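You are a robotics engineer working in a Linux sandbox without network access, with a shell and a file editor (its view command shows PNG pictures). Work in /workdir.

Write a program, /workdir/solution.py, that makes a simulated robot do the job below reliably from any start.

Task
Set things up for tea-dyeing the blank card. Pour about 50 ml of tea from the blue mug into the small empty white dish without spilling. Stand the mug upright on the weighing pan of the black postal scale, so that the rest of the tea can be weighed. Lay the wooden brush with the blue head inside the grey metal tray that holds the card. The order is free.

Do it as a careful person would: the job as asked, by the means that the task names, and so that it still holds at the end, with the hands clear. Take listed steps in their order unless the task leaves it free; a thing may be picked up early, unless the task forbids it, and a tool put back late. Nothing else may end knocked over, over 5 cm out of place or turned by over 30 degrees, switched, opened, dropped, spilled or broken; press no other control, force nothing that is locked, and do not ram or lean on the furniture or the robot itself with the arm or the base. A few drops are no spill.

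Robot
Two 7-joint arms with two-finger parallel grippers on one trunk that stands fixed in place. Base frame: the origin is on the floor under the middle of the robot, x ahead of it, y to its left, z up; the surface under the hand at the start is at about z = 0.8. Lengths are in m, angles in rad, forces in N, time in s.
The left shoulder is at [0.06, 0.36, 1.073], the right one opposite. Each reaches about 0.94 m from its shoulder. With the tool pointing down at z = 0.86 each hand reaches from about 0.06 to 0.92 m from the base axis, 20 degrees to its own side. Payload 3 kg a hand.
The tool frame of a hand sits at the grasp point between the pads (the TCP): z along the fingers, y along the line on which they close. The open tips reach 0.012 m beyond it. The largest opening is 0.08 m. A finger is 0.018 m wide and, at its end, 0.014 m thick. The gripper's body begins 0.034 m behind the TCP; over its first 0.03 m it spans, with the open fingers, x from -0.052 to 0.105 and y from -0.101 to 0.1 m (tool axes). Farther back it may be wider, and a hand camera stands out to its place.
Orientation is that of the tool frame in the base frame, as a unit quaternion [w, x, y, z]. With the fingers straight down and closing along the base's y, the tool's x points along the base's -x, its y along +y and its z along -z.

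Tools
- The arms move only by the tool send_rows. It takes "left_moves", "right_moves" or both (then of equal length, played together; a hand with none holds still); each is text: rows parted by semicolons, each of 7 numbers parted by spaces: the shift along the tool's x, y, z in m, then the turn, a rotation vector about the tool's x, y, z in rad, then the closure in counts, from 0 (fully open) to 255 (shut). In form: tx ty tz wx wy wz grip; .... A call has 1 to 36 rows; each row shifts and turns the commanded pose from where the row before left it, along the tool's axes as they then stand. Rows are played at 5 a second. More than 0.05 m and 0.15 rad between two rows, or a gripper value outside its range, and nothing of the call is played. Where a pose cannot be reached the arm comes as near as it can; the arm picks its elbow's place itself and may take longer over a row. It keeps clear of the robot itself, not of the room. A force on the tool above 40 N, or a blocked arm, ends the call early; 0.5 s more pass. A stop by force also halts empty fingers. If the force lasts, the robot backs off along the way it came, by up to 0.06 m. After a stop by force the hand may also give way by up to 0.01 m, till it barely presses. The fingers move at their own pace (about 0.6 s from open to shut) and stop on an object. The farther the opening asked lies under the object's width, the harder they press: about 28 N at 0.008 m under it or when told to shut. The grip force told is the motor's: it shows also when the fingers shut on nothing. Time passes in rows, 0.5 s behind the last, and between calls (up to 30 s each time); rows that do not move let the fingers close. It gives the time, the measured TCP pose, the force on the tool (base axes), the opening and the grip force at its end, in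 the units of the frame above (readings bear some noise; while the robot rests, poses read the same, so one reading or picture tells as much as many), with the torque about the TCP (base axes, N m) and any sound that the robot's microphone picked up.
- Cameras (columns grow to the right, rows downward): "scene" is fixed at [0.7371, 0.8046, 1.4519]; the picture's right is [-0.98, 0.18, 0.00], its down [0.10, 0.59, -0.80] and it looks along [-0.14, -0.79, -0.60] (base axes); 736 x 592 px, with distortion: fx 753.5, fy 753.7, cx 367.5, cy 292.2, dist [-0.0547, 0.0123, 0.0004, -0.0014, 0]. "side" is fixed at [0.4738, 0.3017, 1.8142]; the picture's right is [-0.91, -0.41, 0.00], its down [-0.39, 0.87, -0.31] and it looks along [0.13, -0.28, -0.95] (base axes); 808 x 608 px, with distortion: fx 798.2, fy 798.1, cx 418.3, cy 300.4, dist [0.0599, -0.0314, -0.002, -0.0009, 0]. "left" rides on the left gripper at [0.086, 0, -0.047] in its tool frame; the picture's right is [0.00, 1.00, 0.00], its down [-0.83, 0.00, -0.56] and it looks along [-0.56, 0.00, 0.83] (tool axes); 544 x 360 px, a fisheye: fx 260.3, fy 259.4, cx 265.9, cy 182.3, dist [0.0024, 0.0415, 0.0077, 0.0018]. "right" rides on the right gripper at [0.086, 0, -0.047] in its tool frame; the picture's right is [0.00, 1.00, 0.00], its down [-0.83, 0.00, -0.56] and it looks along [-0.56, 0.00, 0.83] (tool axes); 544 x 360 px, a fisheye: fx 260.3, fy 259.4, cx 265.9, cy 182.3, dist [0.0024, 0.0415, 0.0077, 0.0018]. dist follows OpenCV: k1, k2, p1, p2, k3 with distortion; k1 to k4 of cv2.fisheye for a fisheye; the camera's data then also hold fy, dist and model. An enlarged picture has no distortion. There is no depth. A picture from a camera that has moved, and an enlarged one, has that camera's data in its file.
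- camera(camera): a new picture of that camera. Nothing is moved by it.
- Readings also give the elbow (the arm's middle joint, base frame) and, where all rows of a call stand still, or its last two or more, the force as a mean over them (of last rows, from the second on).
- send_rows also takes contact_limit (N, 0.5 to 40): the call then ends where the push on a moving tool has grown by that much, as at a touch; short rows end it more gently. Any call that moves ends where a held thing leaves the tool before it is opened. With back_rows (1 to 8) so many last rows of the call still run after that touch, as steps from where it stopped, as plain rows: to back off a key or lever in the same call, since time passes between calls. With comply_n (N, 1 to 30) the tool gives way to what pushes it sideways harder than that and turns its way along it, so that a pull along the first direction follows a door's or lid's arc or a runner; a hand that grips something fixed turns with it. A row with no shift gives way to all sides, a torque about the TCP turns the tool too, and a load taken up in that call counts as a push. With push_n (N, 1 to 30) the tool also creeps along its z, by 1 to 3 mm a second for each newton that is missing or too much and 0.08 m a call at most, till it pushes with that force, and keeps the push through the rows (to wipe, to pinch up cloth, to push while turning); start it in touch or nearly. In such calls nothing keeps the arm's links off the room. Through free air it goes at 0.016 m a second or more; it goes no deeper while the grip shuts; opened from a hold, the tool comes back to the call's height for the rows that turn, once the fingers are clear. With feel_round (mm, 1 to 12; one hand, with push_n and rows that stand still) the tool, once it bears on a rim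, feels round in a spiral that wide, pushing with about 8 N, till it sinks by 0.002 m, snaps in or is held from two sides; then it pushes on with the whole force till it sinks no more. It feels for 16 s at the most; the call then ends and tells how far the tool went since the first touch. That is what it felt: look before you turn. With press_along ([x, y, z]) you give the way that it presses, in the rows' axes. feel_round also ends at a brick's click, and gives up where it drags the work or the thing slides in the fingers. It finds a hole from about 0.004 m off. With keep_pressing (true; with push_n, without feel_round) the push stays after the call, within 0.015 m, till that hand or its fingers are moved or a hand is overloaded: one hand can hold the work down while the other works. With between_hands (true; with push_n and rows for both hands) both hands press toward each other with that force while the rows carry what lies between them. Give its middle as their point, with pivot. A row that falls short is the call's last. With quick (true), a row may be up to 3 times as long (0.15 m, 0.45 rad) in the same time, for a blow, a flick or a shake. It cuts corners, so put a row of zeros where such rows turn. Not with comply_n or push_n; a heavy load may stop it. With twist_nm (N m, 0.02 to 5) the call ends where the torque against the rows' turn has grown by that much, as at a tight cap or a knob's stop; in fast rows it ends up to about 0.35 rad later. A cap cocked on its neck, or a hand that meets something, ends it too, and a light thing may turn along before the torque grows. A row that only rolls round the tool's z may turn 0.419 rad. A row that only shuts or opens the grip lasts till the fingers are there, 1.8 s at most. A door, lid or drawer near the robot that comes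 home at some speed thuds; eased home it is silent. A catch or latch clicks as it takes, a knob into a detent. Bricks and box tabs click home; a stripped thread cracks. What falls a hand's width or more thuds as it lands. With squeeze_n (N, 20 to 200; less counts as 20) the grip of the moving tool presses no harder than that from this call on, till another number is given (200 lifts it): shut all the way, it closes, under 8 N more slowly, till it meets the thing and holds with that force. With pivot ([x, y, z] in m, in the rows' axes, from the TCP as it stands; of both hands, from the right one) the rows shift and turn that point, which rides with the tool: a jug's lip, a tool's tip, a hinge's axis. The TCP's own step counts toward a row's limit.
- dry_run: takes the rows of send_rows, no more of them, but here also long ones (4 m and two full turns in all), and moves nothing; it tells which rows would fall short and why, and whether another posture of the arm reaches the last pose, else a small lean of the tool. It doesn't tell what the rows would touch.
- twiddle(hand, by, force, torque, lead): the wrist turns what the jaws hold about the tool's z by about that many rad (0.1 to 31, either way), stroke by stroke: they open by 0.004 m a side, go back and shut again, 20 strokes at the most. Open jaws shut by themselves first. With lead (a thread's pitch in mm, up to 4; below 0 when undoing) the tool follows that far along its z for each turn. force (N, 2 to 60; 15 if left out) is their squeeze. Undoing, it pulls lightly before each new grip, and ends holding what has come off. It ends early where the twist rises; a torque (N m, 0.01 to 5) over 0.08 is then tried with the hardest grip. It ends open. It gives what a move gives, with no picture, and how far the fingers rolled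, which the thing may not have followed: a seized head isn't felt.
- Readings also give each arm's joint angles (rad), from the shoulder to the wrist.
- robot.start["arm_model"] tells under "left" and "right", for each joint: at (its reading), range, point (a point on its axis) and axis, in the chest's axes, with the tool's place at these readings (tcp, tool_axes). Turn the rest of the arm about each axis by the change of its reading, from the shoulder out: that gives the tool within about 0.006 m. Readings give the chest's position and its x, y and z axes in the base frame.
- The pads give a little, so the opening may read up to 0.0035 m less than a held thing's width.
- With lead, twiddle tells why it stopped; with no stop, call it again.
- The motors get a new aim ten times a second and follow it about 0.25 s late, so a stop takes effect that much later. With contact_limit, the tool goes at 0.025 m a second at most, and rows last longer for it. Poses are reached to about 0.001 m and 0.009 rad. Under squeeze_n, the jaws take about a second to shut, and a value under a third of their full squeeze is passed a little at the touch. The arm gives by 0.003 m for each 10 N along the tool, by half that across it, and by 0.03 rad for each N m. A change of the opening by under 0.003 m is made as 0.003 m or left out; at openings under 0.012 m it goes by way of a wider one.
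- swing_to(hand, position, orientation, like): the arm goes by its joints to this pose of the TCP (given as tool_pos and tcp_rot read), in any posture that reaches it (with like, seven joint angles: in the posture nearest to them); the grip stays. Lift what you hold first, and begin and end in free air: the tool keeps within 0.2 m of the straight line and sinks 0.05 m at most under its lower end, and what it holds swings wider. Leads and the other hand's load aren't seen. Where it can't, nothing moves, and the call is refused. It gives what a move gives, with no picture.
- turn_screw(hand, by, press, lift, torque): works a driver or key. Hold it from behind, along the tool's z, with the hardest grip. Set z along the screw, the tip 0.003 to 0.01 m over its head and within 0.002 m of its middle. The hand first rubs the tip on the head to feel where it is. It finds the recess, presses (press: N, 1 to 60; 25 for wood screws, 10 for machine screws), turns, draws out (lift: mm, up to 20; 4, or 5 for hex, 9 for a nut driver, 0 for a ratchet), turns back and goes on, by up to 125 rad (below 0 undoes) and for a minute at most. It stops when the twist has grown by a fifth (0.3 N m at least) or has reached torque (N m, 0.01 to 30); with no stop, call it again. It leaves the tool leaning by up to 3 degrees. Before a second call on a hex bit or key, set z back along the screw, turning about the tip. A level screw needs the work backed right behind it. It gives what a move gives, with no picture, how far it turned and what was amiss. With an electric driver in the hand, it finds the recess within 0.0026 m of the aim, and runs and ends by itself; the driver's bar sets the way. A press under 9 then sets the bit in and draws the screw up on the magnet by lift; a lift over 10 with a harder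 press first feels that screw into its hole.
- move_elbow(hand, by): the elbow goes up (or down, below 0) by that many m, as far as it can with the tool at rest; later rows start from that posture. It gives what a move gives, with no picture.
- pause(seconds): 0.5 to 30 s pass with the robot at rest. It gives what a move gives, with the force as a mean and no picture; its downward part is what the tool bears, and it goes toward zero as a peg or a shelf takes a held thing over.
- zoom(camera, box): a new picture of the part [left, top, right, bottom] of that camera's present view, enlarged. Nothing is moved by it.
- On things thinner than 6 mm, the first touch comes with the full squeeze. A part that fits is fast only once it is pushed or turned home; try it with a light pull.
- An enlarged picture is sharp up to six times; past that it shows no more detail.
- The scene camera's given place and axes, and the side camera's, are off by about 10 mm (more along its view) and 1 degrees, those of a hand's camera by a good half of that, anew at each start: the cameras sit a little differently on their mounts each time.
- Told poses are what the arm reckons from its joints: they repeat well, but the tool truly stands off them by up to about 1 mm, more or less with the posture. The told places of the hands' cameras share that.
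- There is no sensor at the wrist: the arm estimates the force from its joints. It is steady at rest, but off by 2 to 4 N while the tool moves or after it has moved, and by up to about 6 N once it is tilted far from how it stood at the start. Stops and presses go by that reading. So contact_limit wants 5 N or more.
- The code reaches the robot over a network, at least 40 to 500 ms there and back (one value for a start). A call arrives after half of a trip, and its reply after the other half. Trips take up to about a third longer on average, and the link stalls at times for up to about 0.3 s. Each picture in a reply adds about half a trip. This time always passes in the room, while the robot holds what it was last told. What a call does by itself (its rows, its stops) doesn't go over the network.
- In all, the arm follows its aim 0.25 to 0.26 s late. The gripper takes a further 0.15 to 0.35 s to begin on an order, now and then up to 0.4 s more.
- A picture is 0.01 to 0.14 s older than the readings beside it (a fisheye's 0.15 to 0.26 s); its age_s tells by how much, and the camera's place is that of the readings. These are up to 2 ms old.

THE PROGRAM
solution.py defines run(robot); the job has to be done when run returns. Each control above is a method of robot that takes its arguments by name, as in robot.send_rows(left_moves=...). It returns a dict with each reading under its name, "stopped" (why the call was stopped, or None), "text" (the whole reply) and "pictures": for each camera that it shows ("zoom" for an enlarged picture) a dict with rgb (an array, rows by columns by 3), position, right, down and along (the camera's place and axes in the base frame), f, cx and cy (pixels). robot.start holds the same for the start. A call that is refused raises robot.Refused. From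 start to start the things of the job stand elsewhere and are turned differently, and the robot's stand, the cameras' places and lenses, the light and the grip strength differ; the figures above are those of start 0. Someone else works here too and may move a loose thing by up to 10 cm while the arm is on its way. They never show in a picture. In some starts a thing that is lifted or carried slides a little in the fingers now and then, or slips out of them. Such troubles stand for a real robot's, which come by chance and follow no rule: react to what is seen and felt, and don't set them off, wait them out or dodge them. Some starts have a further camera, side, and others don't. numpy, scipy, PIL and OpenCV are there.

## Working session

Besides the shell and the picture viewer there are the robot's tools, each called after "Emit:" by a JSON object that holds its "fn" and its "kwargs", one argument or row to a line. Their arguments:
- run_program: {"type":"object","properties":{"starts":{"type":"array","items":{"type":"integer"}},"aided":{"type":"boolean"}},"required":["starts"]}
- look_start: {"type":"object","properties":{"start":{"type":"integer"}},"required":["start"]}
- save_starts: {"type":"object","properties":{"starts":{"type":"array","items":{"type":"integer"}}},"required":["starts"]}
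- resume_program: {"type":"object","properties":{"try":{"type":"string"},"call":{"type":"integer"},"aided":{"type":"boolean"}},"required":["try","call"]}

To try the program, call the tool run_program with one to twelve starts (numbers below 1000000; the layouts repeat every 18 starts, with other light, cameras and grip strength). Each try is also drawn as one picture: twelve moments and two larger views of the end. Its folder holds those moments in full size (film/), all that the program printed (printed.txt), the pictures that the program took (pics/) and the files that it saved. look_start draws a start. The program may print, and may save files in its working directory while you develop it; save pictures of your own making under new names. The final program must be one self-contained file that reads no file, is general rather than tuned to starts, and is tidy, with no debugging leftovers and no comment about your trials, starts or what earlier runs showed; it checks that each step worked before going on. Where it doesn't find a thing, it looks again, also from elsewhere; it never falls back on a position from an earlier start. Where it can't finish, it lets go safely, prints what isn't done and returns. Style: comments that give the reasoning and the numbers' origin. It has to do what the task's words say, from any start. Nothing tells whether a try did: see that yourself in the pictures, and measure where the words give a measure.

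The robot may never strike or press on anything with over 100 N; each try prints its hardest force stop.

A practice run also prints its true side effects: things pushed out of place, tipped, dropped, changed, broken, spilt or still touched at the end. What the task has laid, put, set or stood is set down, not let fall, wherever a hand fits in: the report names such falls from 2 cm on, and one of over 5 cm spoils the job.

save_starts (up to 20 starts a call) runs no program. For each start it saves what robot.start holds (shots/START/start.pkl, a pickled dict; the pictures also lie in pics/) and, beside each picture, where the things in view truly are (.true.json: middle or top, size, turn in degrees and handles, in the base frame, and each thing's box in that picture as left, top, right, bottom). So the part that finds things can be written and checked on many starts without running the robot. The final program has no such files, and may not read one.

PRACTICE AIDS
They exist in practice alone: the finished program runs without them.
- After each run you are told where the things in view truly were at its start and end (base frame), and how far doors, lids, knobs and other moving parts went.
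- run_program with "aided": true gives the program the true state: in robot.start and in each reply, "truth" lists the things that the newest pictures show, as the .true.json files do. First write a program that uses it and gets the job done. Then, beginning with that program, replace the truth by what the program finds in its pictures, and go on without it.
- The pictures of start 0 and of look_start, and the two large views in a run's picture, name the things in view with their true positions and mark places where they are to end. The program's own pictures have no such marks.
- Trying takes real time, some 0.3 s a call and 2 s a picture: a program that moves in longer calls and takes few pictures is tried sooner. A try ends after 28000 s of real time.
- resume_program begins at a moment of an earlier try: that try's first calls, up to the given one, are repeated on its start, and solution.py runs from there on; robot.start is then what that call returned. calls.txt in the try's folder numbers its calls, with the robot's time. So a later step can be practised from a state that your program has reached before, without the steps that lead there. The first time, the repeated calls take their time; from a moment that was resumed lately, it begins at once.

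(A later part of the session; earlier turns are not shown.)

```bash
cd /workdir/dev; cat src/f_arm.py src/g_room.py
```

```text
# ------------------------------------------------------------------ the arms

ROW_TIME = 0.2
OPEN, SHUT = 0, 255


def grip_for(opening):
    return round(SHUT * (1 - opening / 0.08))


def tool_pose(position, yaw, pitch):
    """Fingers down and closing across `yaw`, their tips leant that way by `pitch`."""
    return frame(position, turn(yaw * UP) @ turn([0.0, -pitch, 0.0]) @ np.diag([-1.0, 1.0, -1.0]))


def tool_yaw(pose):
    return bearing(-pose[:3, 0])


def step_between(first, second):
    """The row that leads from one pose to the next."""
    step = np.linalg.inv(first) @ second
    return np.r_[step[:3, 3], Rotation.from_matrix(step[:3, :3]).as_rotvec()]


def eased(seconds):
    """How much of a move is done after each row, if it eases in and out so that tea doesn't slosh.

    `seconds` is how long it would last at its top speed throughout.
    """
    shares = np.linspace(0, 1, int(1.5 * seconds / ROW_TIME) + 2)[1:]
    return shares ** 2 * (3 - 2 * shares)


def glide(start, end, speed=0.22, spin=0.65):
    """A pose for each row of a straight move."""
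    step = step_between(start, end)
    seconds = max(np.linalg.norm(step[:3]) / speed, np.linalg.norm(step[3:]) / spin)
    return [start @ frame(share * step[:3], turn(share * step[3:])) for share in eased(seconds)]


class Arm:
    """One arm with its hand and camera."""

    def __init__(self, robot, name):
        self.robot, self.name = robot, name
        self.side = 1 if name == "left" else -1
        self.shoulder = np.add(robot.start["chest position"], robot.start["arm_model"][name]["point"][0])
        self.grip = OPEN
        self.held = None        # the pose of what the hand carries, in the tool frame
        self.shape = []         # its shape, as clouds of points in its own frame
        self.source = None      # the pose in which it was picked up
        self.leg = None         # how far it is carried between two looks at it
        self.mount, self.mount_fit = np.zeros(6), 0.0
        self.note(robot.start)

    def note(self, reply):
        w, x, y, z = reply[self.name + "_tcp_rot"]
        self.pose = frame(reply[self.name + "_tool_pos"], Rotation.from_quat([x, y, z, w]).as_matrix())
        self.width = reply[self.name + "_grip_width"]
        self.stopped = reply["stopped"]
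        self.last = reply  #DEV

    def take(self, pose, shape, leg):
        """Note that the hand now holds something of that shape in that pose."""
        self.held, self.shape, self.source, self.leg = np.linalg.inv(self.pose) @ pose, shape, pose, leg

    def load_pose(self):
        return self.pose @ self.held

    def load(self):
        """What the hand carries, as clouds of points."""
        return [] if self.held is None else [placed(self.load_pose(), points) for points in self.shape]

    def bulk(self):
        """The hand and its load, as clouds of points."""
        return [placed(self.pose, part) for part in HAND_PARTS] + self.load()

    def rows(self, poses):
        steps = [step_between(*pair) for pair in zip([self.pose, *poses], poses)]
        return {self.name + "_moves": "; ".join(" ".join(f"{value:.5f}" for value in step) + f" {self.grip}"
                                                for step in steps)}

    def play(self, poses, **options):
        """Go through the poses, one a row. False if something ended the move early."""
        for first in range(0, len(poses), 36):
            self.note(self.robot.send_rows(**self.rows(poses[first:first + 36]), **options))
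            if self.stopped:
                print("stopped", self.name, self.last["t"], self.stopped[:150], np.round(self.pose[:3, 3], 4), self.last[self.name + "_wrist_force"])  #DEV
                return False
        return True

    def go(self, pose, speed=0.22, spin=0.65, **options):
        """Glide to a pose and come to rest. False if the hand didn't get there."""
        done = self.play(glide(self.pose, pose, speed, spin) + [pose], **options)
        miss = step_between(self.pose, pose)
        if done and (np.linalg.norm(miss[:3]) > 0.003 or np.linalg.norm(miss[3:]) > 0.02): print("missed", self.name, self.last["t"], np.round(pose[:3, 3], 3), np.round(miss, 4), self.last["text"][:200])  #DEV
        return done and np.linalg.norm(miss[:3]) < 0.008 and np.linalg.norm(miss[3:]) < 0.04

    def feel_down(self, distance):
        """Sink by up to that much, slowly enough for a soft stop. True if it met something."""
        # 0.0015 m a row: the stop comes 0.25 s late, which then adds about 6 N.
        poses = [raised(self.pose, -down) for down in np.arange(0.0015, distance + 0.001, 0.0015)]
        return not self.play(poses, contact_limit=6.0)

    def set_grip(self, grip):
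        self.grip = grip
        self.play([self.pose])

    def spare_reach(self, pose):
        """How much further the arm could stretch in that pose."""
        # By the arm's model the wrist circles the tool's z 0.207 m behind the TCP at a radius of
        # 0.088 m, and upper arm and forearm together are 0.719 m long.
        x, y, z = np.einsum("...i,...ij->j...", self.shoulder - pose[..., :3, 3], pose[..., :3, :3])
        return 0.719 - np.hypot(np.hypot(x, y) - 0.088, z + 0.207)

    def can_play(self, poses):
        try:
            reply = self.robot.dry_run(**self.rows(poses))
        except self.robot.Refused:
            return False
        if "every row" not in reply["text"]: print("dry", reply["text"][:160])  #DEV
        return self.name + " hand would fall short" not in reply

    def view_of(self, picture):
        """A picture of this hand's camera; with open fingers it also tells how the camera sits."""
        if self.width > 0.079 and self.mount_fit < 0.9:
            mount, fit = measure_mount(picture)
            if fit > max(self.mount_fit, 0.5):
                self.mount, self.mount_fit = mount, fit
        return View(picture, self.load(), self.mount, self.width)

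    def look(self):
        return self.view_of(self.robot.camera(camera=self.name)["pictures"][self.name])

    def zoom(self, view, place, radius):
        return view.zoom(self.robot, self.name, place, radius) or view


def box_points(low, high, step=0.02):
    """Points on the faces of a box."""
    lines = [np.linspace(a, b, int(abs(b - a) / step) + 2) for a, b in zip(low, high)]
    points = np.stack(np.meshgrid(*lines), -1).reshape(-1, 3)
    return points[(np.isclose(points, low) | np.isclose(points, high)).any(1)]


# The hand behind the fingers, in the tool frame: body, its thicker middle, camera, plug, wrist.
HAND_PARTS = [box_points((-0.023, -0.102, -0.112), (0.023, 0.102, -0.034)),
              box_points((-0.031, -0.05, -0.112), (0.031, 0.05, -0.034)),
              box_points((0.06, -0.02, -0.09), (0.112, 0.02, -0.047)),
              box_points((-0.054, -0.03, -0.09), (-0.031, 0.03, -0.046)),
              box_points((-0.056, -0.06, -0.29), (0.056, 0.09, -0.113), 0.03)]
HAND = np.vstack(HAND_PARTS)


def finger_points(opening):
    return np.vstack([box_points((-0.01, side * opening / 2, -0.034), (0.01, side * (opening / 2 + 0.015), 0.01))
                      for side in (1, -1)])


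# ------------------------------------------------------------------ the counter and the ways over it

SHELF_Z, SHELF_DEPTH = 1.43, 0.24
# Where the hands look over the counter from, in turn: x, y (mirrored for the right hand), z, pitch.
LOOKOUTS = [(0.48, 0.17, 1.12, 0.1), (0.58, 0.22, 1.06, -0.15), (0.44, 0.28, 1.04, 0.3), (0.62, 0.15, 1.08, 0.05)]
REST = {"left": (0.38, 0.45, 1.12), "right": (0.38, -0.30, 1.12)}
# Loads are carried just clear of what lies below, so that one that slips doesn't fall far,
# and in legs, so that the hold can be checked on the way.
CARRY_GAP, CARRY_SPEED = 0.013, 0.13
MUG_LEG, BRUSH_LEG = 0.16, 0.06
LOW = 0.05                  # a load goes over things up to this height, and round taller ones


def penalty(margin, least, ample):
    """0 for an ample margin, rising to 1 at the least one that will do; infinite below that."""
    return np.inf if margin < least else (max(ample - margin, 0.0) / (ample - least)) ** 2


def least_costly(options):
    """The best of tuples that begin with their cost."""
    return min(options, key=lambda one: one[0])


class Room:
    """What is known about the counter, and the hands' moves and looks above it."""

    def __init__(self, robot):
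        self.robot = robot
        self.arms = [Arm(robot, "left"), Arm(robot, "right")]
        self.old_views = [arm.view_of(robot.start["pictures"][arm.name]) for arm in self.arms]
        self.wall = np.inf
        self.scale = self.tray = self.dish = self.mug = self.brush = None
        self.bystanders = {}
        self.fixed_mounts = {}      # for the fixed cameras that have seen the dish: how they sit
        self.hard_to_see = set()    # things that were in their place though a loaded hand didn't see them

    def things(self, but=None):
        known = [self.scale, self.tray, self.dish, self.mug, self.brush, *itertools.chain(*self.bystanders.values())]
        if self.mug is not None and self.mug is not but:
            known.append(Thing(self.mug.place + 0.06 * heading(self.mug.yaw), radius=0.02))     # its handle
        return [thing for thing in known if thing is not None and thing is not but]

    def clearance(self, points, but=None):
        """The least gap between a cloud of points (or each of many) and the wall, the shelf or a thing."""
        to_wall = self.wall - points[..., 0]
        gaps = np.minimum(to_wall, np.maximum(SHELF_Z - points[..., 2], to_wall - SHELF_DEPTH))
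        for thing in self.things(but):
            gaps = np.minimum(gaps, thing.gaps(points))
        return gaps.min(-1)

    def ground(self, points, margin=0.012, but=None):
        """For each point, the z of the counter or of the highest low thing within `margin` of it."""
        tops = np.full(points.shape[:-1], COUNTER_Z)
        for thing in self.things(but):
            if thing.top < COUNTER_Z + LOW:
                tops = np.maximum(tops, thing.top * (thing.beside(points) < margin))
        return tops

    def on_counter(self, survey, near=None):
        """The cells of the counter's top; with `near`, those to which it may have been moved."""
        ahead = survey.cells[..., 0]
        cells = (ahead < self.wall + 0.004) & (ahead > self.wall - COUNTER_DEPTH)
        return cells if near is None else cells & (level_distance(survey.cells, near.place) < near.size[0] / 2 + 0.15)

    def travel(self, arm, goal):
        """Move an empty hand: straight if that is clear, else by way of poses higher up and further back."""
        body = np.vstack([HAND, finger_points(arm.width)])
        ways = [[goal]] + [[frame(shift) @ arm.pose, frame(shift) @ goal, goal]
                           for shift in ((-0.01, 0, 0.05), (-0.04, 0, 0.10), (-0.14, 0, 0.10))]

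        def room_along(way):
            poses = np.array([pose for pair in zip([arm.pose, *way], way) for pose in glide(*pair)])
            return min(self.clearance(placed(poses, body)).min(), 0.025)

        rooms = np.array([room_along(way) for way in ways])
        if rooms[0] < rooms.max() - 0.003: print("detour", np.round(rooms, 3))  #DEV
        return all(arm.go(pose) for pose in ways[np.argmax(rooms > rooms.max() - 0.003)])

    def low_way(self, arm, goal, bow, delay):
        """A way for the load to over a goal, bowed to one side, that turns only after a share `delay` of it.

        Gives its cost, and rows of: the distance gone, the load's x, y, z, its yaw.
        """
        start, shares = arm.load_pose(), np.linspace(0, 1, 25)
        shift = (goal - start)[:3, 3] * (1, 1, 0)
        places = start[:3, 3] + np.outer(shares, shift) + np.outer(4 * bow * shares * (1 - shares), np.cross(UP, shift))
        spin = wrap(tool_yaw(goal @ np.linalg.inv(arm.held))) - wrap(tool_yaw(arm.pose))
        spin += wrap(bearing(goal[:3, 0]) - bearing(start[:3, 0]) - spin)
        yaws = bearing(start[:3, 0]) + spin * np.maximum(shares - delay, 0) / (1 - delay)
        # A turn counts as the way of a point 0.2 m out.
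        gone = np.cumsum(np.r_[0.0, np.hypot(level_distance(places[1:], places[:-1]), 0.2 * np.diff(yaws))] + 1e-6)
        load = placed(level_pose(places, yaws), np.vstack(arm.shape))
        lifts = CARRY_GAP + (self.ground(load) - load[..., 2]).max(1)
        lifts = (lifts - 0.7 * np.abs(gone - gone[:, None])).max(1)
        places[:, 2] += lifts
        load[..., 2] += lifts[:, None]
        tools = level_pose(places, yaws)[2::2] @ np.linalg.inv(arm.held)
        margins = np.array([self.clearance(placed(tools, HAND)), self.clearance(load[2::2]), arm.spare_reach(tools),
                            places[2::2, 0] - 0.03 - (self.wall - COUNTER_DEPTH)])
        height = load[1:, :, 2].min(1) - COUNTER_Z - CARRY_GAP
        cost = gone[-1] + 40 * np.diff(gone) @ height + 30 * np.maximum(0.01 - margins, 0).sum()
        return cost, np.column_stack([gone, places, yaws])

    def carry(self, arm, goal, holds):
        """Take the load, upright, to over a pose. False if it is stopped, or holds() fails after a leg.

        What holds() notes of the load's pose and shape in the hand is made up for in the next leg.
        """
        _, way = least_costly(self.low_way(arm, goal, bow, delay)
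                              for delay in (0.0, 0.4) for bow in (0.0, -0.2, 0.2, -0.4, 0.4))
        legs = int(way[-1, 0] / arm.leg) + 1
        length, lowest = way[-1, 0] / legs, np.vstack(arm.shape)[:, 2].min()
        for leg in range(legs):
            gone = length * (leg + np.r_[0.0, eased(length / CARRY_SPEED), 1.0])
            rows = np.array([np.interp(gone, way[:, 0], column) for column in way.T[1:]]).T
            rows[:, 2] += lowest - np.vstack(arm.shape)[:, 2].min()
            first, *poses = level_pose(rows[:, :3], rows[:, 3]) @ np.linalg.inv(arm.held)
            done = arm.play(glide(arm.pose, first, 0.06) + poses)
            print("leg", arm.last["t"], round(length, 3), np.round(arm.pose[:3, 3], 3), arm.width)  #DEV
            if not (holds() and done):
                return False
        return True

    def free_place(self, arm):
        """The nearest upright pose of the load with bare counter under and around it, else where it came from."""
        start = level_pose(arm.load_pose()[:3, 3], bearing(arm.load_pose()[:3, 0]))
        steps = np.arange(-0.2, 0.201, 0.02)
        for shift in sorted(itertools.product(steps, steps, [0.0]), key=np.linalg.norm):
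            pose = frame(shift) @ start
            load, tool = placed(pose, np.vstack(arm.shape)), pose @ np.linalg.inv(arm.held)
            if (self.ground(load).max() == COUNTER_Z and load[:, 0].min() > self.wall - COUNTER_DEPTH + 0.03
                    and arm.spare_reach(tool) > 0.003 and self.clearance(np.vstack([load, placed(tool, HAND)])) > 0.004):
                return pose
        return arm.source

    def carry_aside(self, arm, holds, missed=None, spots=()):
        """Take the load to over the nearest of a bare place, where it came from, and these `spots`.

        `missed` is a thing that wasn't seen in its place, and so may be anywhere within 0.1 m of it.
        """
        if missed is not None:
            missed.radius += 0.1
        here = arm.load_pose()[:3, 3]
        goal = min([self.free_place(arm), arm.source, *spots], key=lambda spot: level_distance(spot[:3, 3], here))
        if holds():
            self.carry(arm, goal, holds)
        if missed is not None:
            missed.radius -= 0.1

    def rest(self, arm):
        pose = tool_pose(REST[arm.name], 0.0, 0.1)
        if arm.held is None and level_distance(arm.pose[:3, 3], pose[:3, 3]) > 0.02:
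            self.travel(arm, pose)

    def make_way(self, arm):
        """Take the other hand out of this one's way."""
        for other in self.arms:
            if other is not arm:
                self.rest(other)

    def cheapest(self, options):
        """Of (cost, arm, poses, ...), the cheapest whose poses the arm really reaches; or None."""
        for option in sorted((one for one in options if np.isfinite(one[0])), key=lambda one: one[0])[:40:3]:
            self.make_way(option[1])
            if option[1].can_play(option[2]):
                return option
        return None

    def survey(self, *wanted):
        """Find all things anew, looking from one place after another till the wanted ones are seen."""
        missing = wanted
        for x, y, z, pitch in LOOKOUTS:
            # The hand that is further out goes first, so that the two don't meet.
            for arm in sorted(self.arms, key=lambda one: -one.pose[0, 3]):
                self.travel(arm, tool_pose((x, arm.side * y, z), 0.0, pitch))
            views, earlier = [arm.look() for arm in self.arms], self.old_views
            # Earlier pictures fill in what the fingers hide, but mislead if something was moved since.
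            for chosen in [views + earlier, views] if earlier else [views]:
                seen = self.interpret(Survey(chosen), views, "dish" in missing)
                missing = [name for name in missing if name not in seen]
                if not missing:
                    self.old_views = []
                    return
            self.old_views = views
        self.old_views = []
        raise Trouble("not found: " + ", ".join(missing))

    def interpret(self, survey, views, with_dish):
        """Note what a survey shows, and give the names of the things seen. `views` are the hands' present ones."""
        if not np.isfinite(self.wall):
            self.wall = find_wall(survey)
        counter = self.on_counter(survey)
        self.bystanders.update(find_bystanders(survey, counter))
        scale = find_scale(survey, counter, self.scale)
        seen = {"scale": scale, "tray": find_tray(survey, counter, scale or self.scale),
                "mug": find_mug(survey, counter, scale or self.scale), "brush": find_brush(survey, counter)}
        # The two cameras may disagree by more than the width of the brush's handle.
        for view in views:
            seen["brush"] = seen["brush"] or find_brush(Survey([view]), counter)
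        bare = counter & survey.off([scale, seen["tray"], seen["mug"], *self.bystanders.get("green", [])], 0.01)
        # Other round things can pass for the white dish on the map, but not in an enlarged picture.
        for ring in find_rings(survey, bare, DISH_RIDGE, DISH_HEIGHT) if with_dish else []:
            rim = circle_outline(ring.place, DISH_RADIUS)[0]
            arm, view = max(zip(self.arms, views), key=lambda pair: in_sight(pair[1], rim).mean()
                            - level_distance(pair[1].position, ring.place))
            seen["dish"] = confirm_dish(arm.zoom(view, ring.place, 0.065), ring)
            if seen["dish"]:
                tins = find_rings(survey, bare & survey.off([seen["dish"]], 0.02), TIN_RADIUS, TIN_HEIGHT)
                self.bystanders["tin"] = [tin for tin in tins[:1] if tin.score > 0.25]
                break
        seen = {name: thing for name, thing in seen.items() if thing is not None}
        vars(self).update(seen)
        report(self, seen)  #DEV
        return seen

    def look_at(self, arm, place, height, aside=0.0):
        """A picture from `height` over a place and before it, as steep as the arm's reach allows."""
        options = []
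        outward = bearing(place - arm.shoulder)
        body = np.vstack([HAND, finger_points(arm.width)])
        for yaw, pitch, more in itertools.product(outward + np.radians(np.arange(-45, 46, 15)),
                                                  np.arange(0.1, 0.61, 0.1), (0.0, 0.04, 0.08)):
            # The place then lies between the picture's edge and the fingertips.
            slant = max(0.6, pitch + 0.38)
            eye = place + (height + more) * (UP - np.tan(slant) * heading(yaw)) + aside * heading(yaw + np.pi / 2)
            pose = tool_pose(eye, yaw, pitch) @ frame(-CAMERA_PLACE)
            cost = (pitch + 0.3 * abs(yaw - outward / 2) + 10 * more + penalty(arm.spare_reach(pose), 0.005, 0.03)
                    + penalty(self.clearance(placed(pose, body)), 0.012, 0.035))
            options.append((cost, arm, [pose]))
        best = self.cheapest(options)
        if best is None:
            raise Trouble("there is no place to look from")
        self.travel(arm, best[2][0])
        return arm.look()

    def find_again(self, arm, name, height, aside=0.0):
        """Look at a thing from close by, since someone may have moved it.

        If it isn't seen from two places, the whole counter is surveyed. Gives the picture in which
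        it was found, else None.
        """
        thing = getattr(self, name)
        for higher, further in ((0.0, 0.0), (0.07, 0.05 * arm.side)):
            view = self.look_at(arm, thing.place, height + higher, aside + further)
            survey = Survey([view], thing)
            cells = self.on_counter(survey, thing)
            if name == "dish":
                rings = find_rings(survey, cells, DISH_RIDGE, DISH_HEIGHT)
                found = next(filter(None, (confirm_dish(arm.zoom(view, ring.place, 0.065), ring) for ring in rings)), None)
            elif name == "brush":
                found = find_brush(survey, cells)
            else:
                found = {"mug": find_mug, "tray": find_tray, "scale": find_scale}[name](survey, cells, self.scale)
            print("again", name, None if found is None else (np.round(found.place, 4), round(np.degrees(found.yaw)), round(float(found.score), 2)))  #DEV
            if found is not None:
                setattr(self, name, found)
                return view
        self.survey(name)
        return None

    def look_for_missed(self, arm, name, height):
        """Find a thing that a loaded hand didn't see in its place."""
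        before = getattr(self, name).place
        self.find_again(arm, name, height)
        if level_distance(before, getattr(self, name).place) < 0.01:
            self.hard_to_see.add(name)

    def align_fixed_cameras(self):
        """Their told places are off by up to 0.04 m at the counter; tie them to the dish, where they see it."""
        for camera in sorted({"scene", "side"} & set(self.robot.start["pictures"]) - set(self.fixed_mounts)):
            view = self.fixed_view(camera, 0.1)
            seen = view and confirm_dish(view, self.dish, 0.04)
            if seen:
                self.fixed_mounts[camera] = np.r_[(self.dish.place - seen.place) @ view.axes, np.zeros(3)]

    def fixed_view(self, camera, radius):
        """A fixed camera's enlarged picture of the dish's place, or None."""
        hiding = [cloud for arm in self.arms for cloud in arm.bulk()]
        view = View(self.robot.start["pictures"][camera], hiding, self.fixed_mounts.get(camera, np.zeros(6)))
        return view.zoom(self.robot, camera, self.dish.place, radius)

    def dish_in_place(self, arm, view):
        """Whether the dish is still where it was, by the loaded hand's view or else by a fixed camera."""
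        seen = confirm_dish(arm.zoom(view, self.dish.place, 0.065), self.dish, least=4)
        for camera in self.fixed_mounts:
            if seen is None:
                view = self.fixed_view(camera, 0.065)
                seen = view and confirm_dish(view, self.dish, least=4)
        # A part of the rim tells its place to about 0.005 m, the whole of it better.
        if seen and level_distance(seen.place, self.dish.place) > 0.006:
            self.dish = seen
        return seen is not None or "dish" in self.hard_to_see
```

```bash
cd /workdir/dev; cat src/h_mug.py
```

```text
# ------------------------------------------------------------------ the tea and the mug

POUR_ML = 50.0
POUR_SHORT_ML = 12.0        # if more than this is missing, the mug is poured from again
PINCH_OPENING = 0.033       # leaves 0.014 m to either side of the mug's wall
PINCH_DEPTH = 0.016         # deeper, and the tea would run against the gripper's body
# The mug may slide in the fingers. Down to the first depth the whole pads bear on its wall, which a
# pour needs; down to the second they hold it well enough to stand it on the pan.
FIRM_DEPTH, LEAST_DEPTH = 0.007, 0.002
# A tilt is counted in ml: how much less the mug holds, tilted so far, than is in it.
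# A trickle creeps down the mug's wall, so the stream is started and cut off within a few rows.
POUR_ONSET = np.array([-32.0, -22.0, -4.0, 15.0, 28.0, 31.0])
POUR_CUTOFF = np.array([8.0, 28.0, 52.0, 72.0, 84.0, 88.0])
POUR_STEP = 3.6             # a row; 18 ml a second make a stream that lands within the dish
POUR_LAG = 17.0             # what then stands above the lip, and stays in the mug when it tips back
POUR_LEAD = 0.011           # of the lip past the dish's middle, since the stream clings and falls short


def mug_points(handle):
    """The mug's body and the pieces of its handle, as clouds of points in the mug's own frame."""
    angles = np.linspace(0, 2 * np.pi, 24, endpoint=False)
    body = np.vstack([MUG_RADIUS * heading(angles) - depth * UP for depth in np.linspace(0, MUG_HEIGHT, 5)])
    arc = heading(handle) * MUG_HANDLE[:, :1] + (MUG_HANDLE[:, 1:] - MUG_HEIGHT) * UP
    knots = arc[:, None] + 0.009 * np.vstack([np.eye(3), -np.eye(3)])
    return [body, *np.concatenate([knots[:-1], knots[1:]], 1)]


def pouring_tilts(volume, amount):
    """The tilt for each row of a pour, from just short of the first drop back to there."""
    most = amount + POUR_LAG
    steady = np.linspace(POUR_ONSET[-1], most, round((most - POUR_ONSET[-1]) / POUR_STEP) + 1)
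    return tilt_holding(volume - np.r_[POUR_ONSET[:-1], steady, most - POUR_CUTOFF])


class Pour:
    """The mug's poses in a pour toward `azimuth`: it tips over its foot from beside the dish."""

    def __init__(self, room, azimuth, tilts):
        self.room, self.azimuth, self.tilts = room, azimuth, tilts
        foot = room.dish.place + (POUR_LEAD - MUG_HEIGHT * np.sin(tilts[0]) - MUG_BODY) * heading(azimuth)
        self.ground = room.ground(foot, MUG_RADIUS + 0.015, room.dish)

    def mug(self, tilt):
        dish = self.room.dish.place
        lead = POUR_LEAD - MUG_HEIGHT * max(np.sin(self.tilts[0]) - np.sin(tilt), 0.0)
        rise = MUG_HEIGHT * np.cos(tilt)
        # As low as it goes: the wall 0.007 m over the dish's rim, the foot 0.01 m over the ground.
        over_dish = dish[2] + 0.007 + min(rise, (DISH_RADIUS + lead) / max(np.tan(tilt), 1e-6))
        lip = (*(dish + lead * heading(self.azimuth))[:2], max(over_dish, self.ground + 0.01 + rise))
        return frame(lip, turn(self.azimuth * UP) @ turn([0.0, tilt, 0.0])) @ frame([-MUG_BODY, 0.0, 0.0])

    def tools(self, tilts, held):
        return [self.mug(tilt) @ np.linalg.inv(held) for tilt in tilts]

    def tipping(self, first, last, held):
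        return self.tools(first + (last - first) * eased(abs(last - first) / 0.45), held)

    def stream(self, held, droop):
        """The tool's poses while the tea runs, for a mug that has drooped so far toward its lip.

        As the mug's middle passes under the fingers, its weight takes most of the droop back.
        """
        deepest = np.maximum.accumulate(self.tilts) - self.tilts[0]
        return self.tools(self.tilts + 0.75 * np.clip(droop, 0.0, 0.1) * deepest / deepest[-1], held)


class TeaJob:
    """Pours from the mug and stands it on the scale.

    The mug is too wide for the fingers, so they pinch its wall at the rim, and it is poured over
    the opposite side: that way its weight bears on the pads' faces and can't twist it between them.
    """

    def __init__(self, room):
        self.room = room
        self.volume = None      # ml in the mug, as last seen
        self.poured = 0.0       # ml that have gone into the dish
        self.tipped = False     # whether the mug has been poured from since it was last looked into
        self.arm = None
        self.handle = 0.0       # the handle's direction in the held mug's frame, whose x points to the lip
        self.pinched = None     # the mug's pose in the tool frame before it was lifted
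        self.pouring = False    # whether it was pinched to be poured from
        self.view = None        # the last picture of the held mug

    def missing(self):
        """The ml that are still to be poured."""
        return POUR_ML - self.poured if self.poured < POUR_ML - POUR_SHORT_ML else 0.0

    def pan(self):
        return self.room.scale.place + SCALE_PAN * heading(self.room.scale.yaw)

    def on_pan(self):
        """The pan is 0.14 m wide, so that near its middle the mug's foot is within its edge."""
        return self.room.mug and self.room.scale and level_distance(self.room.mug.place, self.pan()) < 0.033

    def standing_options(self, arm, held):
        """Ways to stand the mug on the pan, as (cost, arm, tool pose)."""
        options, tool = [], np.linalg.inv(held)
        outward = bearing(self.pan() - arm.shoulder)
        for yaw in outward + np.radians(np.arange(-60, 61, 15)):
            for nearer in (0.0, 0.02):
                rim = self.pan() - nearer * heading(outward) + MUG_HEIGHT * UP
                pose = level_pose(rim, yaw - tool_yaw(tool)) @ tool
                cost = 0.3 * abs(yaw - outward) + 30 * nearer + penalty(arm.spare_reach(raised(pose, 0.06)), 0.005, 0.03)
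                options.append((cost, arm, [pose]))
        return options

    def pouring_options(self, arm, held, volume):
        """Ways to pour, as (cost, arm, tool poses, Pour). Across the arm the wrist turns most freely."""
        room, options = self.room, []
        tilts = pouring_tilts(volume, self.missing())
        outward = bearing(room.dish.place - arm.shoulder)
        for swing in np.radians([0, -15, 15, -30, 30, -50, 50]):
            pour = Pour(room, outward + swing + arm.side * np.pi / 2, tilts)
            poses = pour.tools([0.0, tilts[0], tilts.max()], held)
            cost = abs(swing) + penalty(min(map(arm.spare_reach, poses)), 0.01, 0.04)
            cost += penalty(min(room.clearance(placed(pose, HAND), room.mug) for pose in poses), 0.003, 0.015)
            options.append((cost, arm, poses, pour))
        return options

    def plan_pinch(self):
        """The arm, its tool pose, the mug's pose in the tool, and whether it will be poured from that hold.

        Where the wall or the handle leaves no hold to pour from, any hold will do to bring the mug
        out onto the pan, which has room all round for a better one.
        """
        room, mug, carrying, pouring = self.room, self.room.mug, [], []
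        volume = self.volume or held_volume(0.0) / 2
        freeboard = MUG_DEPTH * (1 - volume / held_volume(0.0))
        hand = np.vstack([HAND, finger_points(PINCH_OPENING)])
        for arm, side, pitch in itertools.product(room.arms, (1, -1), np.arange(0.1, 0.56, 0.05)):
            # The gripper's body stays off the rim, and the fingertips out of the tea.
            depth = min(PINCH_DEPTH, (0.034 - MUG_RADIUS * np.sin(pitch)) / np.cos(pitch) - 0.004,
                        max(freeboard - 0.017, 0.010))
            pinch = tool_pose([-MUG_GLAZE, 0.0, -depth], -side * np.pi / 2, pitch)
            held = np.linalg.inv(pinch)
            stand = least_costly(self.standing_options(arm, held))
            pour = self.missing() and side == arm.side and least_costly(self.pouring_options(arm, held, volume))
            for yaw in np.radians(np.arange(-80, 81, 5)):
                lip = yaw + side * np.pi / 2
                grasp = level_pose(mug.place, lip) @ pinch
                # The handle must be off the fingers and, in a pour, off the stream.
                handle = abs(np.degrees(wrap(mug.yaw - lip)))
                cost = (stand[0] + level_distance(arm.pose[:3, 3], mug.place) + pitch + 0.2 * abs(yaw)
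                        + 50 * (PINCH_DEPTH - depth) + penalty(180 - handle, 34, 55)
                        + penalty(arm.spare_reach(raised(grasp, 0.06)), 0.003, 0.025))
                if np.isfinite(cost):
                    cost += penalty(room.clearance(placed(grasp, hand), mug), 0.004, 0.025)
                    poses = [grasp, raised(grasp, 0.06)]
                    carrying.append((cost, arm, poses + stand[2], held, False))
                    if pour:
                        cost += pour[0] + penalty(handle, 48, 70)
                        pouring.append((cost, arm, poses + pour[2] + stand[2], held, True))
        best = room.cheapest(pouring) or room.cheapest(carrying)
        if best is None:
            raise Trouble("neither hand can take hold of the mug")
        print("pinch", best[1].name, round(best[0], 2), np.round(best[2][0][:3, 3], 3), np.round(best[2][0][:3, 2], 2), best[4])  #DEV
        return best[1], best[2][0], best[3], best[4]

    def measure(self):
        """Look into the standing mug for its exact place and the ml it holds. False if that fails."""
        room = self.room
        arm = self.arm = self.arm or self.plan_pinch()[0]
        for aside in (0.0, 0.05, -0.05):
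            view = room.find_again(arm, "mug", 0.135, aside)
            if view is None:
                self.arm = None
                return False
            close = arm.zoom(view, room.mug.place - 0.01 * UP, 0.06)
            rim = fit_rim(close, room.mug)
            depth = None if rim is None else tea_depth(close, rim)
            if depth is not None:
                break
        else:
            return False
        room.mug.place[:2] = rim[:2]
        volume = held_volume(0.0) * (1 - depth / MUG_DEPTH)
        if self.tipped:
            self.poured += self.volume - volume
        elif self.volume is not None and volume < self.volume - POUR_SHORT_ML:
            print(f"About {self.volume - volume:.0f} ml of tea were spilt.")
        self.volume, self.tipped = volume, False
        print("volume", round(self.volume, 1), "poured", round(self.poured, 1))  #DEV
        return True

    def pinch(self):
        """Take hold of the standing mug. False, with the hand clear again, if it isn't where it was."""
        room, mug = self.room, self.room.mug
        arm, grasp, held, self.pouring = self.plan_pinch()
        if self.on_pan() and not self.pouring:
            raise Trouble("neither hand can pour from the mug")
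        standing = grasp @ held
        self.arm, self.handle = arm, wrap(mug.yaw - bearing(standing[:3, 0]))

        def in_place():
            seen, found = fit_mug(arm.look(), standing, self.handle, arm.pose[:3, 3], STANDING_SPREAD)
            return found > 0.5 and level_distance(seen[:3, 3], standing[:3, 3]) < 0.006

        arm.grip = grip_for(PINCH_OPENING)
        if room.travel(arm, raised(grasp, 0.045)) and in_place() and arm.go(grasp, contact_limit=8.0) and in_place():
            arm.set_grip(SHUT)
            print("pinched", arm.width)  #DEV
            # The wall is 0.004 m thick, and the flat pads bridge its curve.
            if 0.002 < arm.width < 0.010:
                arm.take(standing, mug_points(self.handle), MUG_LEG)
                room.mug, self.pinched = None, arm.held
                return True
        self.withdraw(raised(grasp, 0.065))
        return False

    def withdraw(self, pose):
        self.arm.set_grip(grip_for(PINCH_OPENING))
        self.arm.go(pose, speed=0.1)
        self.arm.set_grip(OPEN)

    def in_fingers(self):
        return self.arm.width > 0.002

    def hangs_well(self, depth):
        """Look how the mug hangs now; whether the TCP is still that deep under its rim."""
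        arm = self.arm
        if not self.in_fingers():
            return False
        self.view, tcp = arm.look(), arm.pose[:3, 3]
        guess = slid_mug(self.view, arm.load_pose(), self.handle, tcp)
        seen, found = fit_mug(self.view, guess, self.handle, tcp, HELD_SPREAD)
        if found < 0.5:
            return False
        arm.held = np.linalg.inv(arm.pose) @ seen
        self.view.hiding = arm.load()
        print('  held', arm.last["t"], np.round(np.linalg.inv(arm.held)[:3, 3] * 1000, 1), np.round(np.degrees(seen[2, :2]), 1), arm.width)  #DEV
        return -np.linalg.inv(arm.held)[2, 3] > depth

    def pour(self):
        """Pour what is missing. False, with nothing poured, if the mug has to be put down first."""
        room, arm = self.room, self.arm
        best = room.cheapest(self.pouring_options(arm, arm.held, self.volume))
        if best is None or not room.carry(arm, best[3].mug(0.0), lambda: self.hangs_well(FIRM_DEPTH)):
            return False
        pour, seen = best[3], room.dish_in_place(arm, self.view)
        poses = pour.tipping(0.0, pour.tilts[0], arm.held)
        firm = arm.play(glide(arm.pose, poses[0], 0.06) + poses + poses[-1:]) and self.hangs_well(FIRM_DEPTH - 0.003)
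        # Tipped, the mug hides another part of the dish.
        if firm and (seen or room.dish_in_place(arm, self.view)):
            poses = pour.stream(arm.held, step_between(self.pinched, arm.held)[4])
            print("pour", arm.last["t"], np.round(np.degrees([pour.tilts[0], pour.tilts.max(), step_between(self.pinched, arm.held)[4]]), 1))  #DEV
            arm.play(glide(arm.pose, poses[0], 0.06, 0.3) + poses[1:])
            self.tipped = True
        if self.in_fingers():
            arm.play(pour.tipping(np.arccos(arm.load_pose()[2, 2]), 0.0, arm.held))
        if firm and not self.tipped:
            self.put_aside(room.dish)
            room.look_for_missed(arm, "dish", 0.2)
        return self.tipped

    def take_to_scale(self):
        """Carry the mug to over the pan. False if it has to be put down elsewhere first."""
        room, arm = self.room, self.arm
        best = self.hangs_well(LEAST_DEPTH) and room.cheapest(self.standing_options(arm, arm.held))
        if not (best and room.carry(arm, best[2][0] @ arm.held, lambda: self.hangs_well(LEAST_DEPTH))):
            return False
        if still_there(self.view, room.scale) or "scale" in room.hard_to_see:
            return True
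        self.put_aside(room.scale)
        room.look_for_missed(arm, "scale", 0.25)
        return False

    def put_aside(self, missed=None):
        """Stand the mug on the nearest bare place, or on the pan if that is nearer."""
        room, arm = self.room, self.arm
        cost, _, (tool,) = least_costly(self.standing_options(arm, arm.held))
        on_pan = [tool @ arm.held] if np.isfinite(cost) and missed is not room.scale else []
        room.carry_aside(arm, self.in_fingers, missed, on_pan)
        self.set_down()

    def set_down(self):
        """Lower the mug till its weight is borne, and let go."""
        room, arm = self.room, self.arm
        if self.in_fingers():
            arm.feel_down(0.05)
        mug, arm.held = arm.load_pose(), None
        print("set", np.round(mug[:3, 3], 4), arm.last[arm.name + "_wrist_force"], arm.width)  #DEV
        self.withdraw(raised(arm.pose, 0.06))
        top = room.ground(mug[:3, 3], 0.0) + MUG_HEIGHT
        room.mug = Thing((*mug[:2, 3], top), bearing(mug[:3, 0]) + self.handle, radius=MUG_RADIUS)

    def let_go(self):
        if self.arm is not None and self.arm.held is not None:
            self.put_aside()

    def undone(self):
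        """What is left to do, by what was last seen."""
        left = [f"{self.missing():.0f} ml of tea are not poured"] if self.missing() else []
        return left if self.on_pan() else left + ["the mug is not on the scale"]

    def do(self):
        room = self.room
        if room.dish is None or room.mug is None or room.scale is None:
            room.survey("mug", "dish", "scale")
            room.align_fixed_cameras()
        for _ in range(12):
            if not self.measure():
                continue
            if not self.undone():
                room.find_again(self.arm, "scale", 0.25)
                if not self.undone():
                    dev_display(self)  #DEV
                    return
            if self.missing():
                room.align_fixed_cameras()
            if not self.pinch():
                continue
            self.arm.go(raised(self.arm.pose, CARRY_GAP), speed=0.04)
            if (not self.pouring or (self.hangs_well(FIRM_DEPTH) and self.pour())) and self.take_to_scale():
                self.set_down()
            self.let_go()
```

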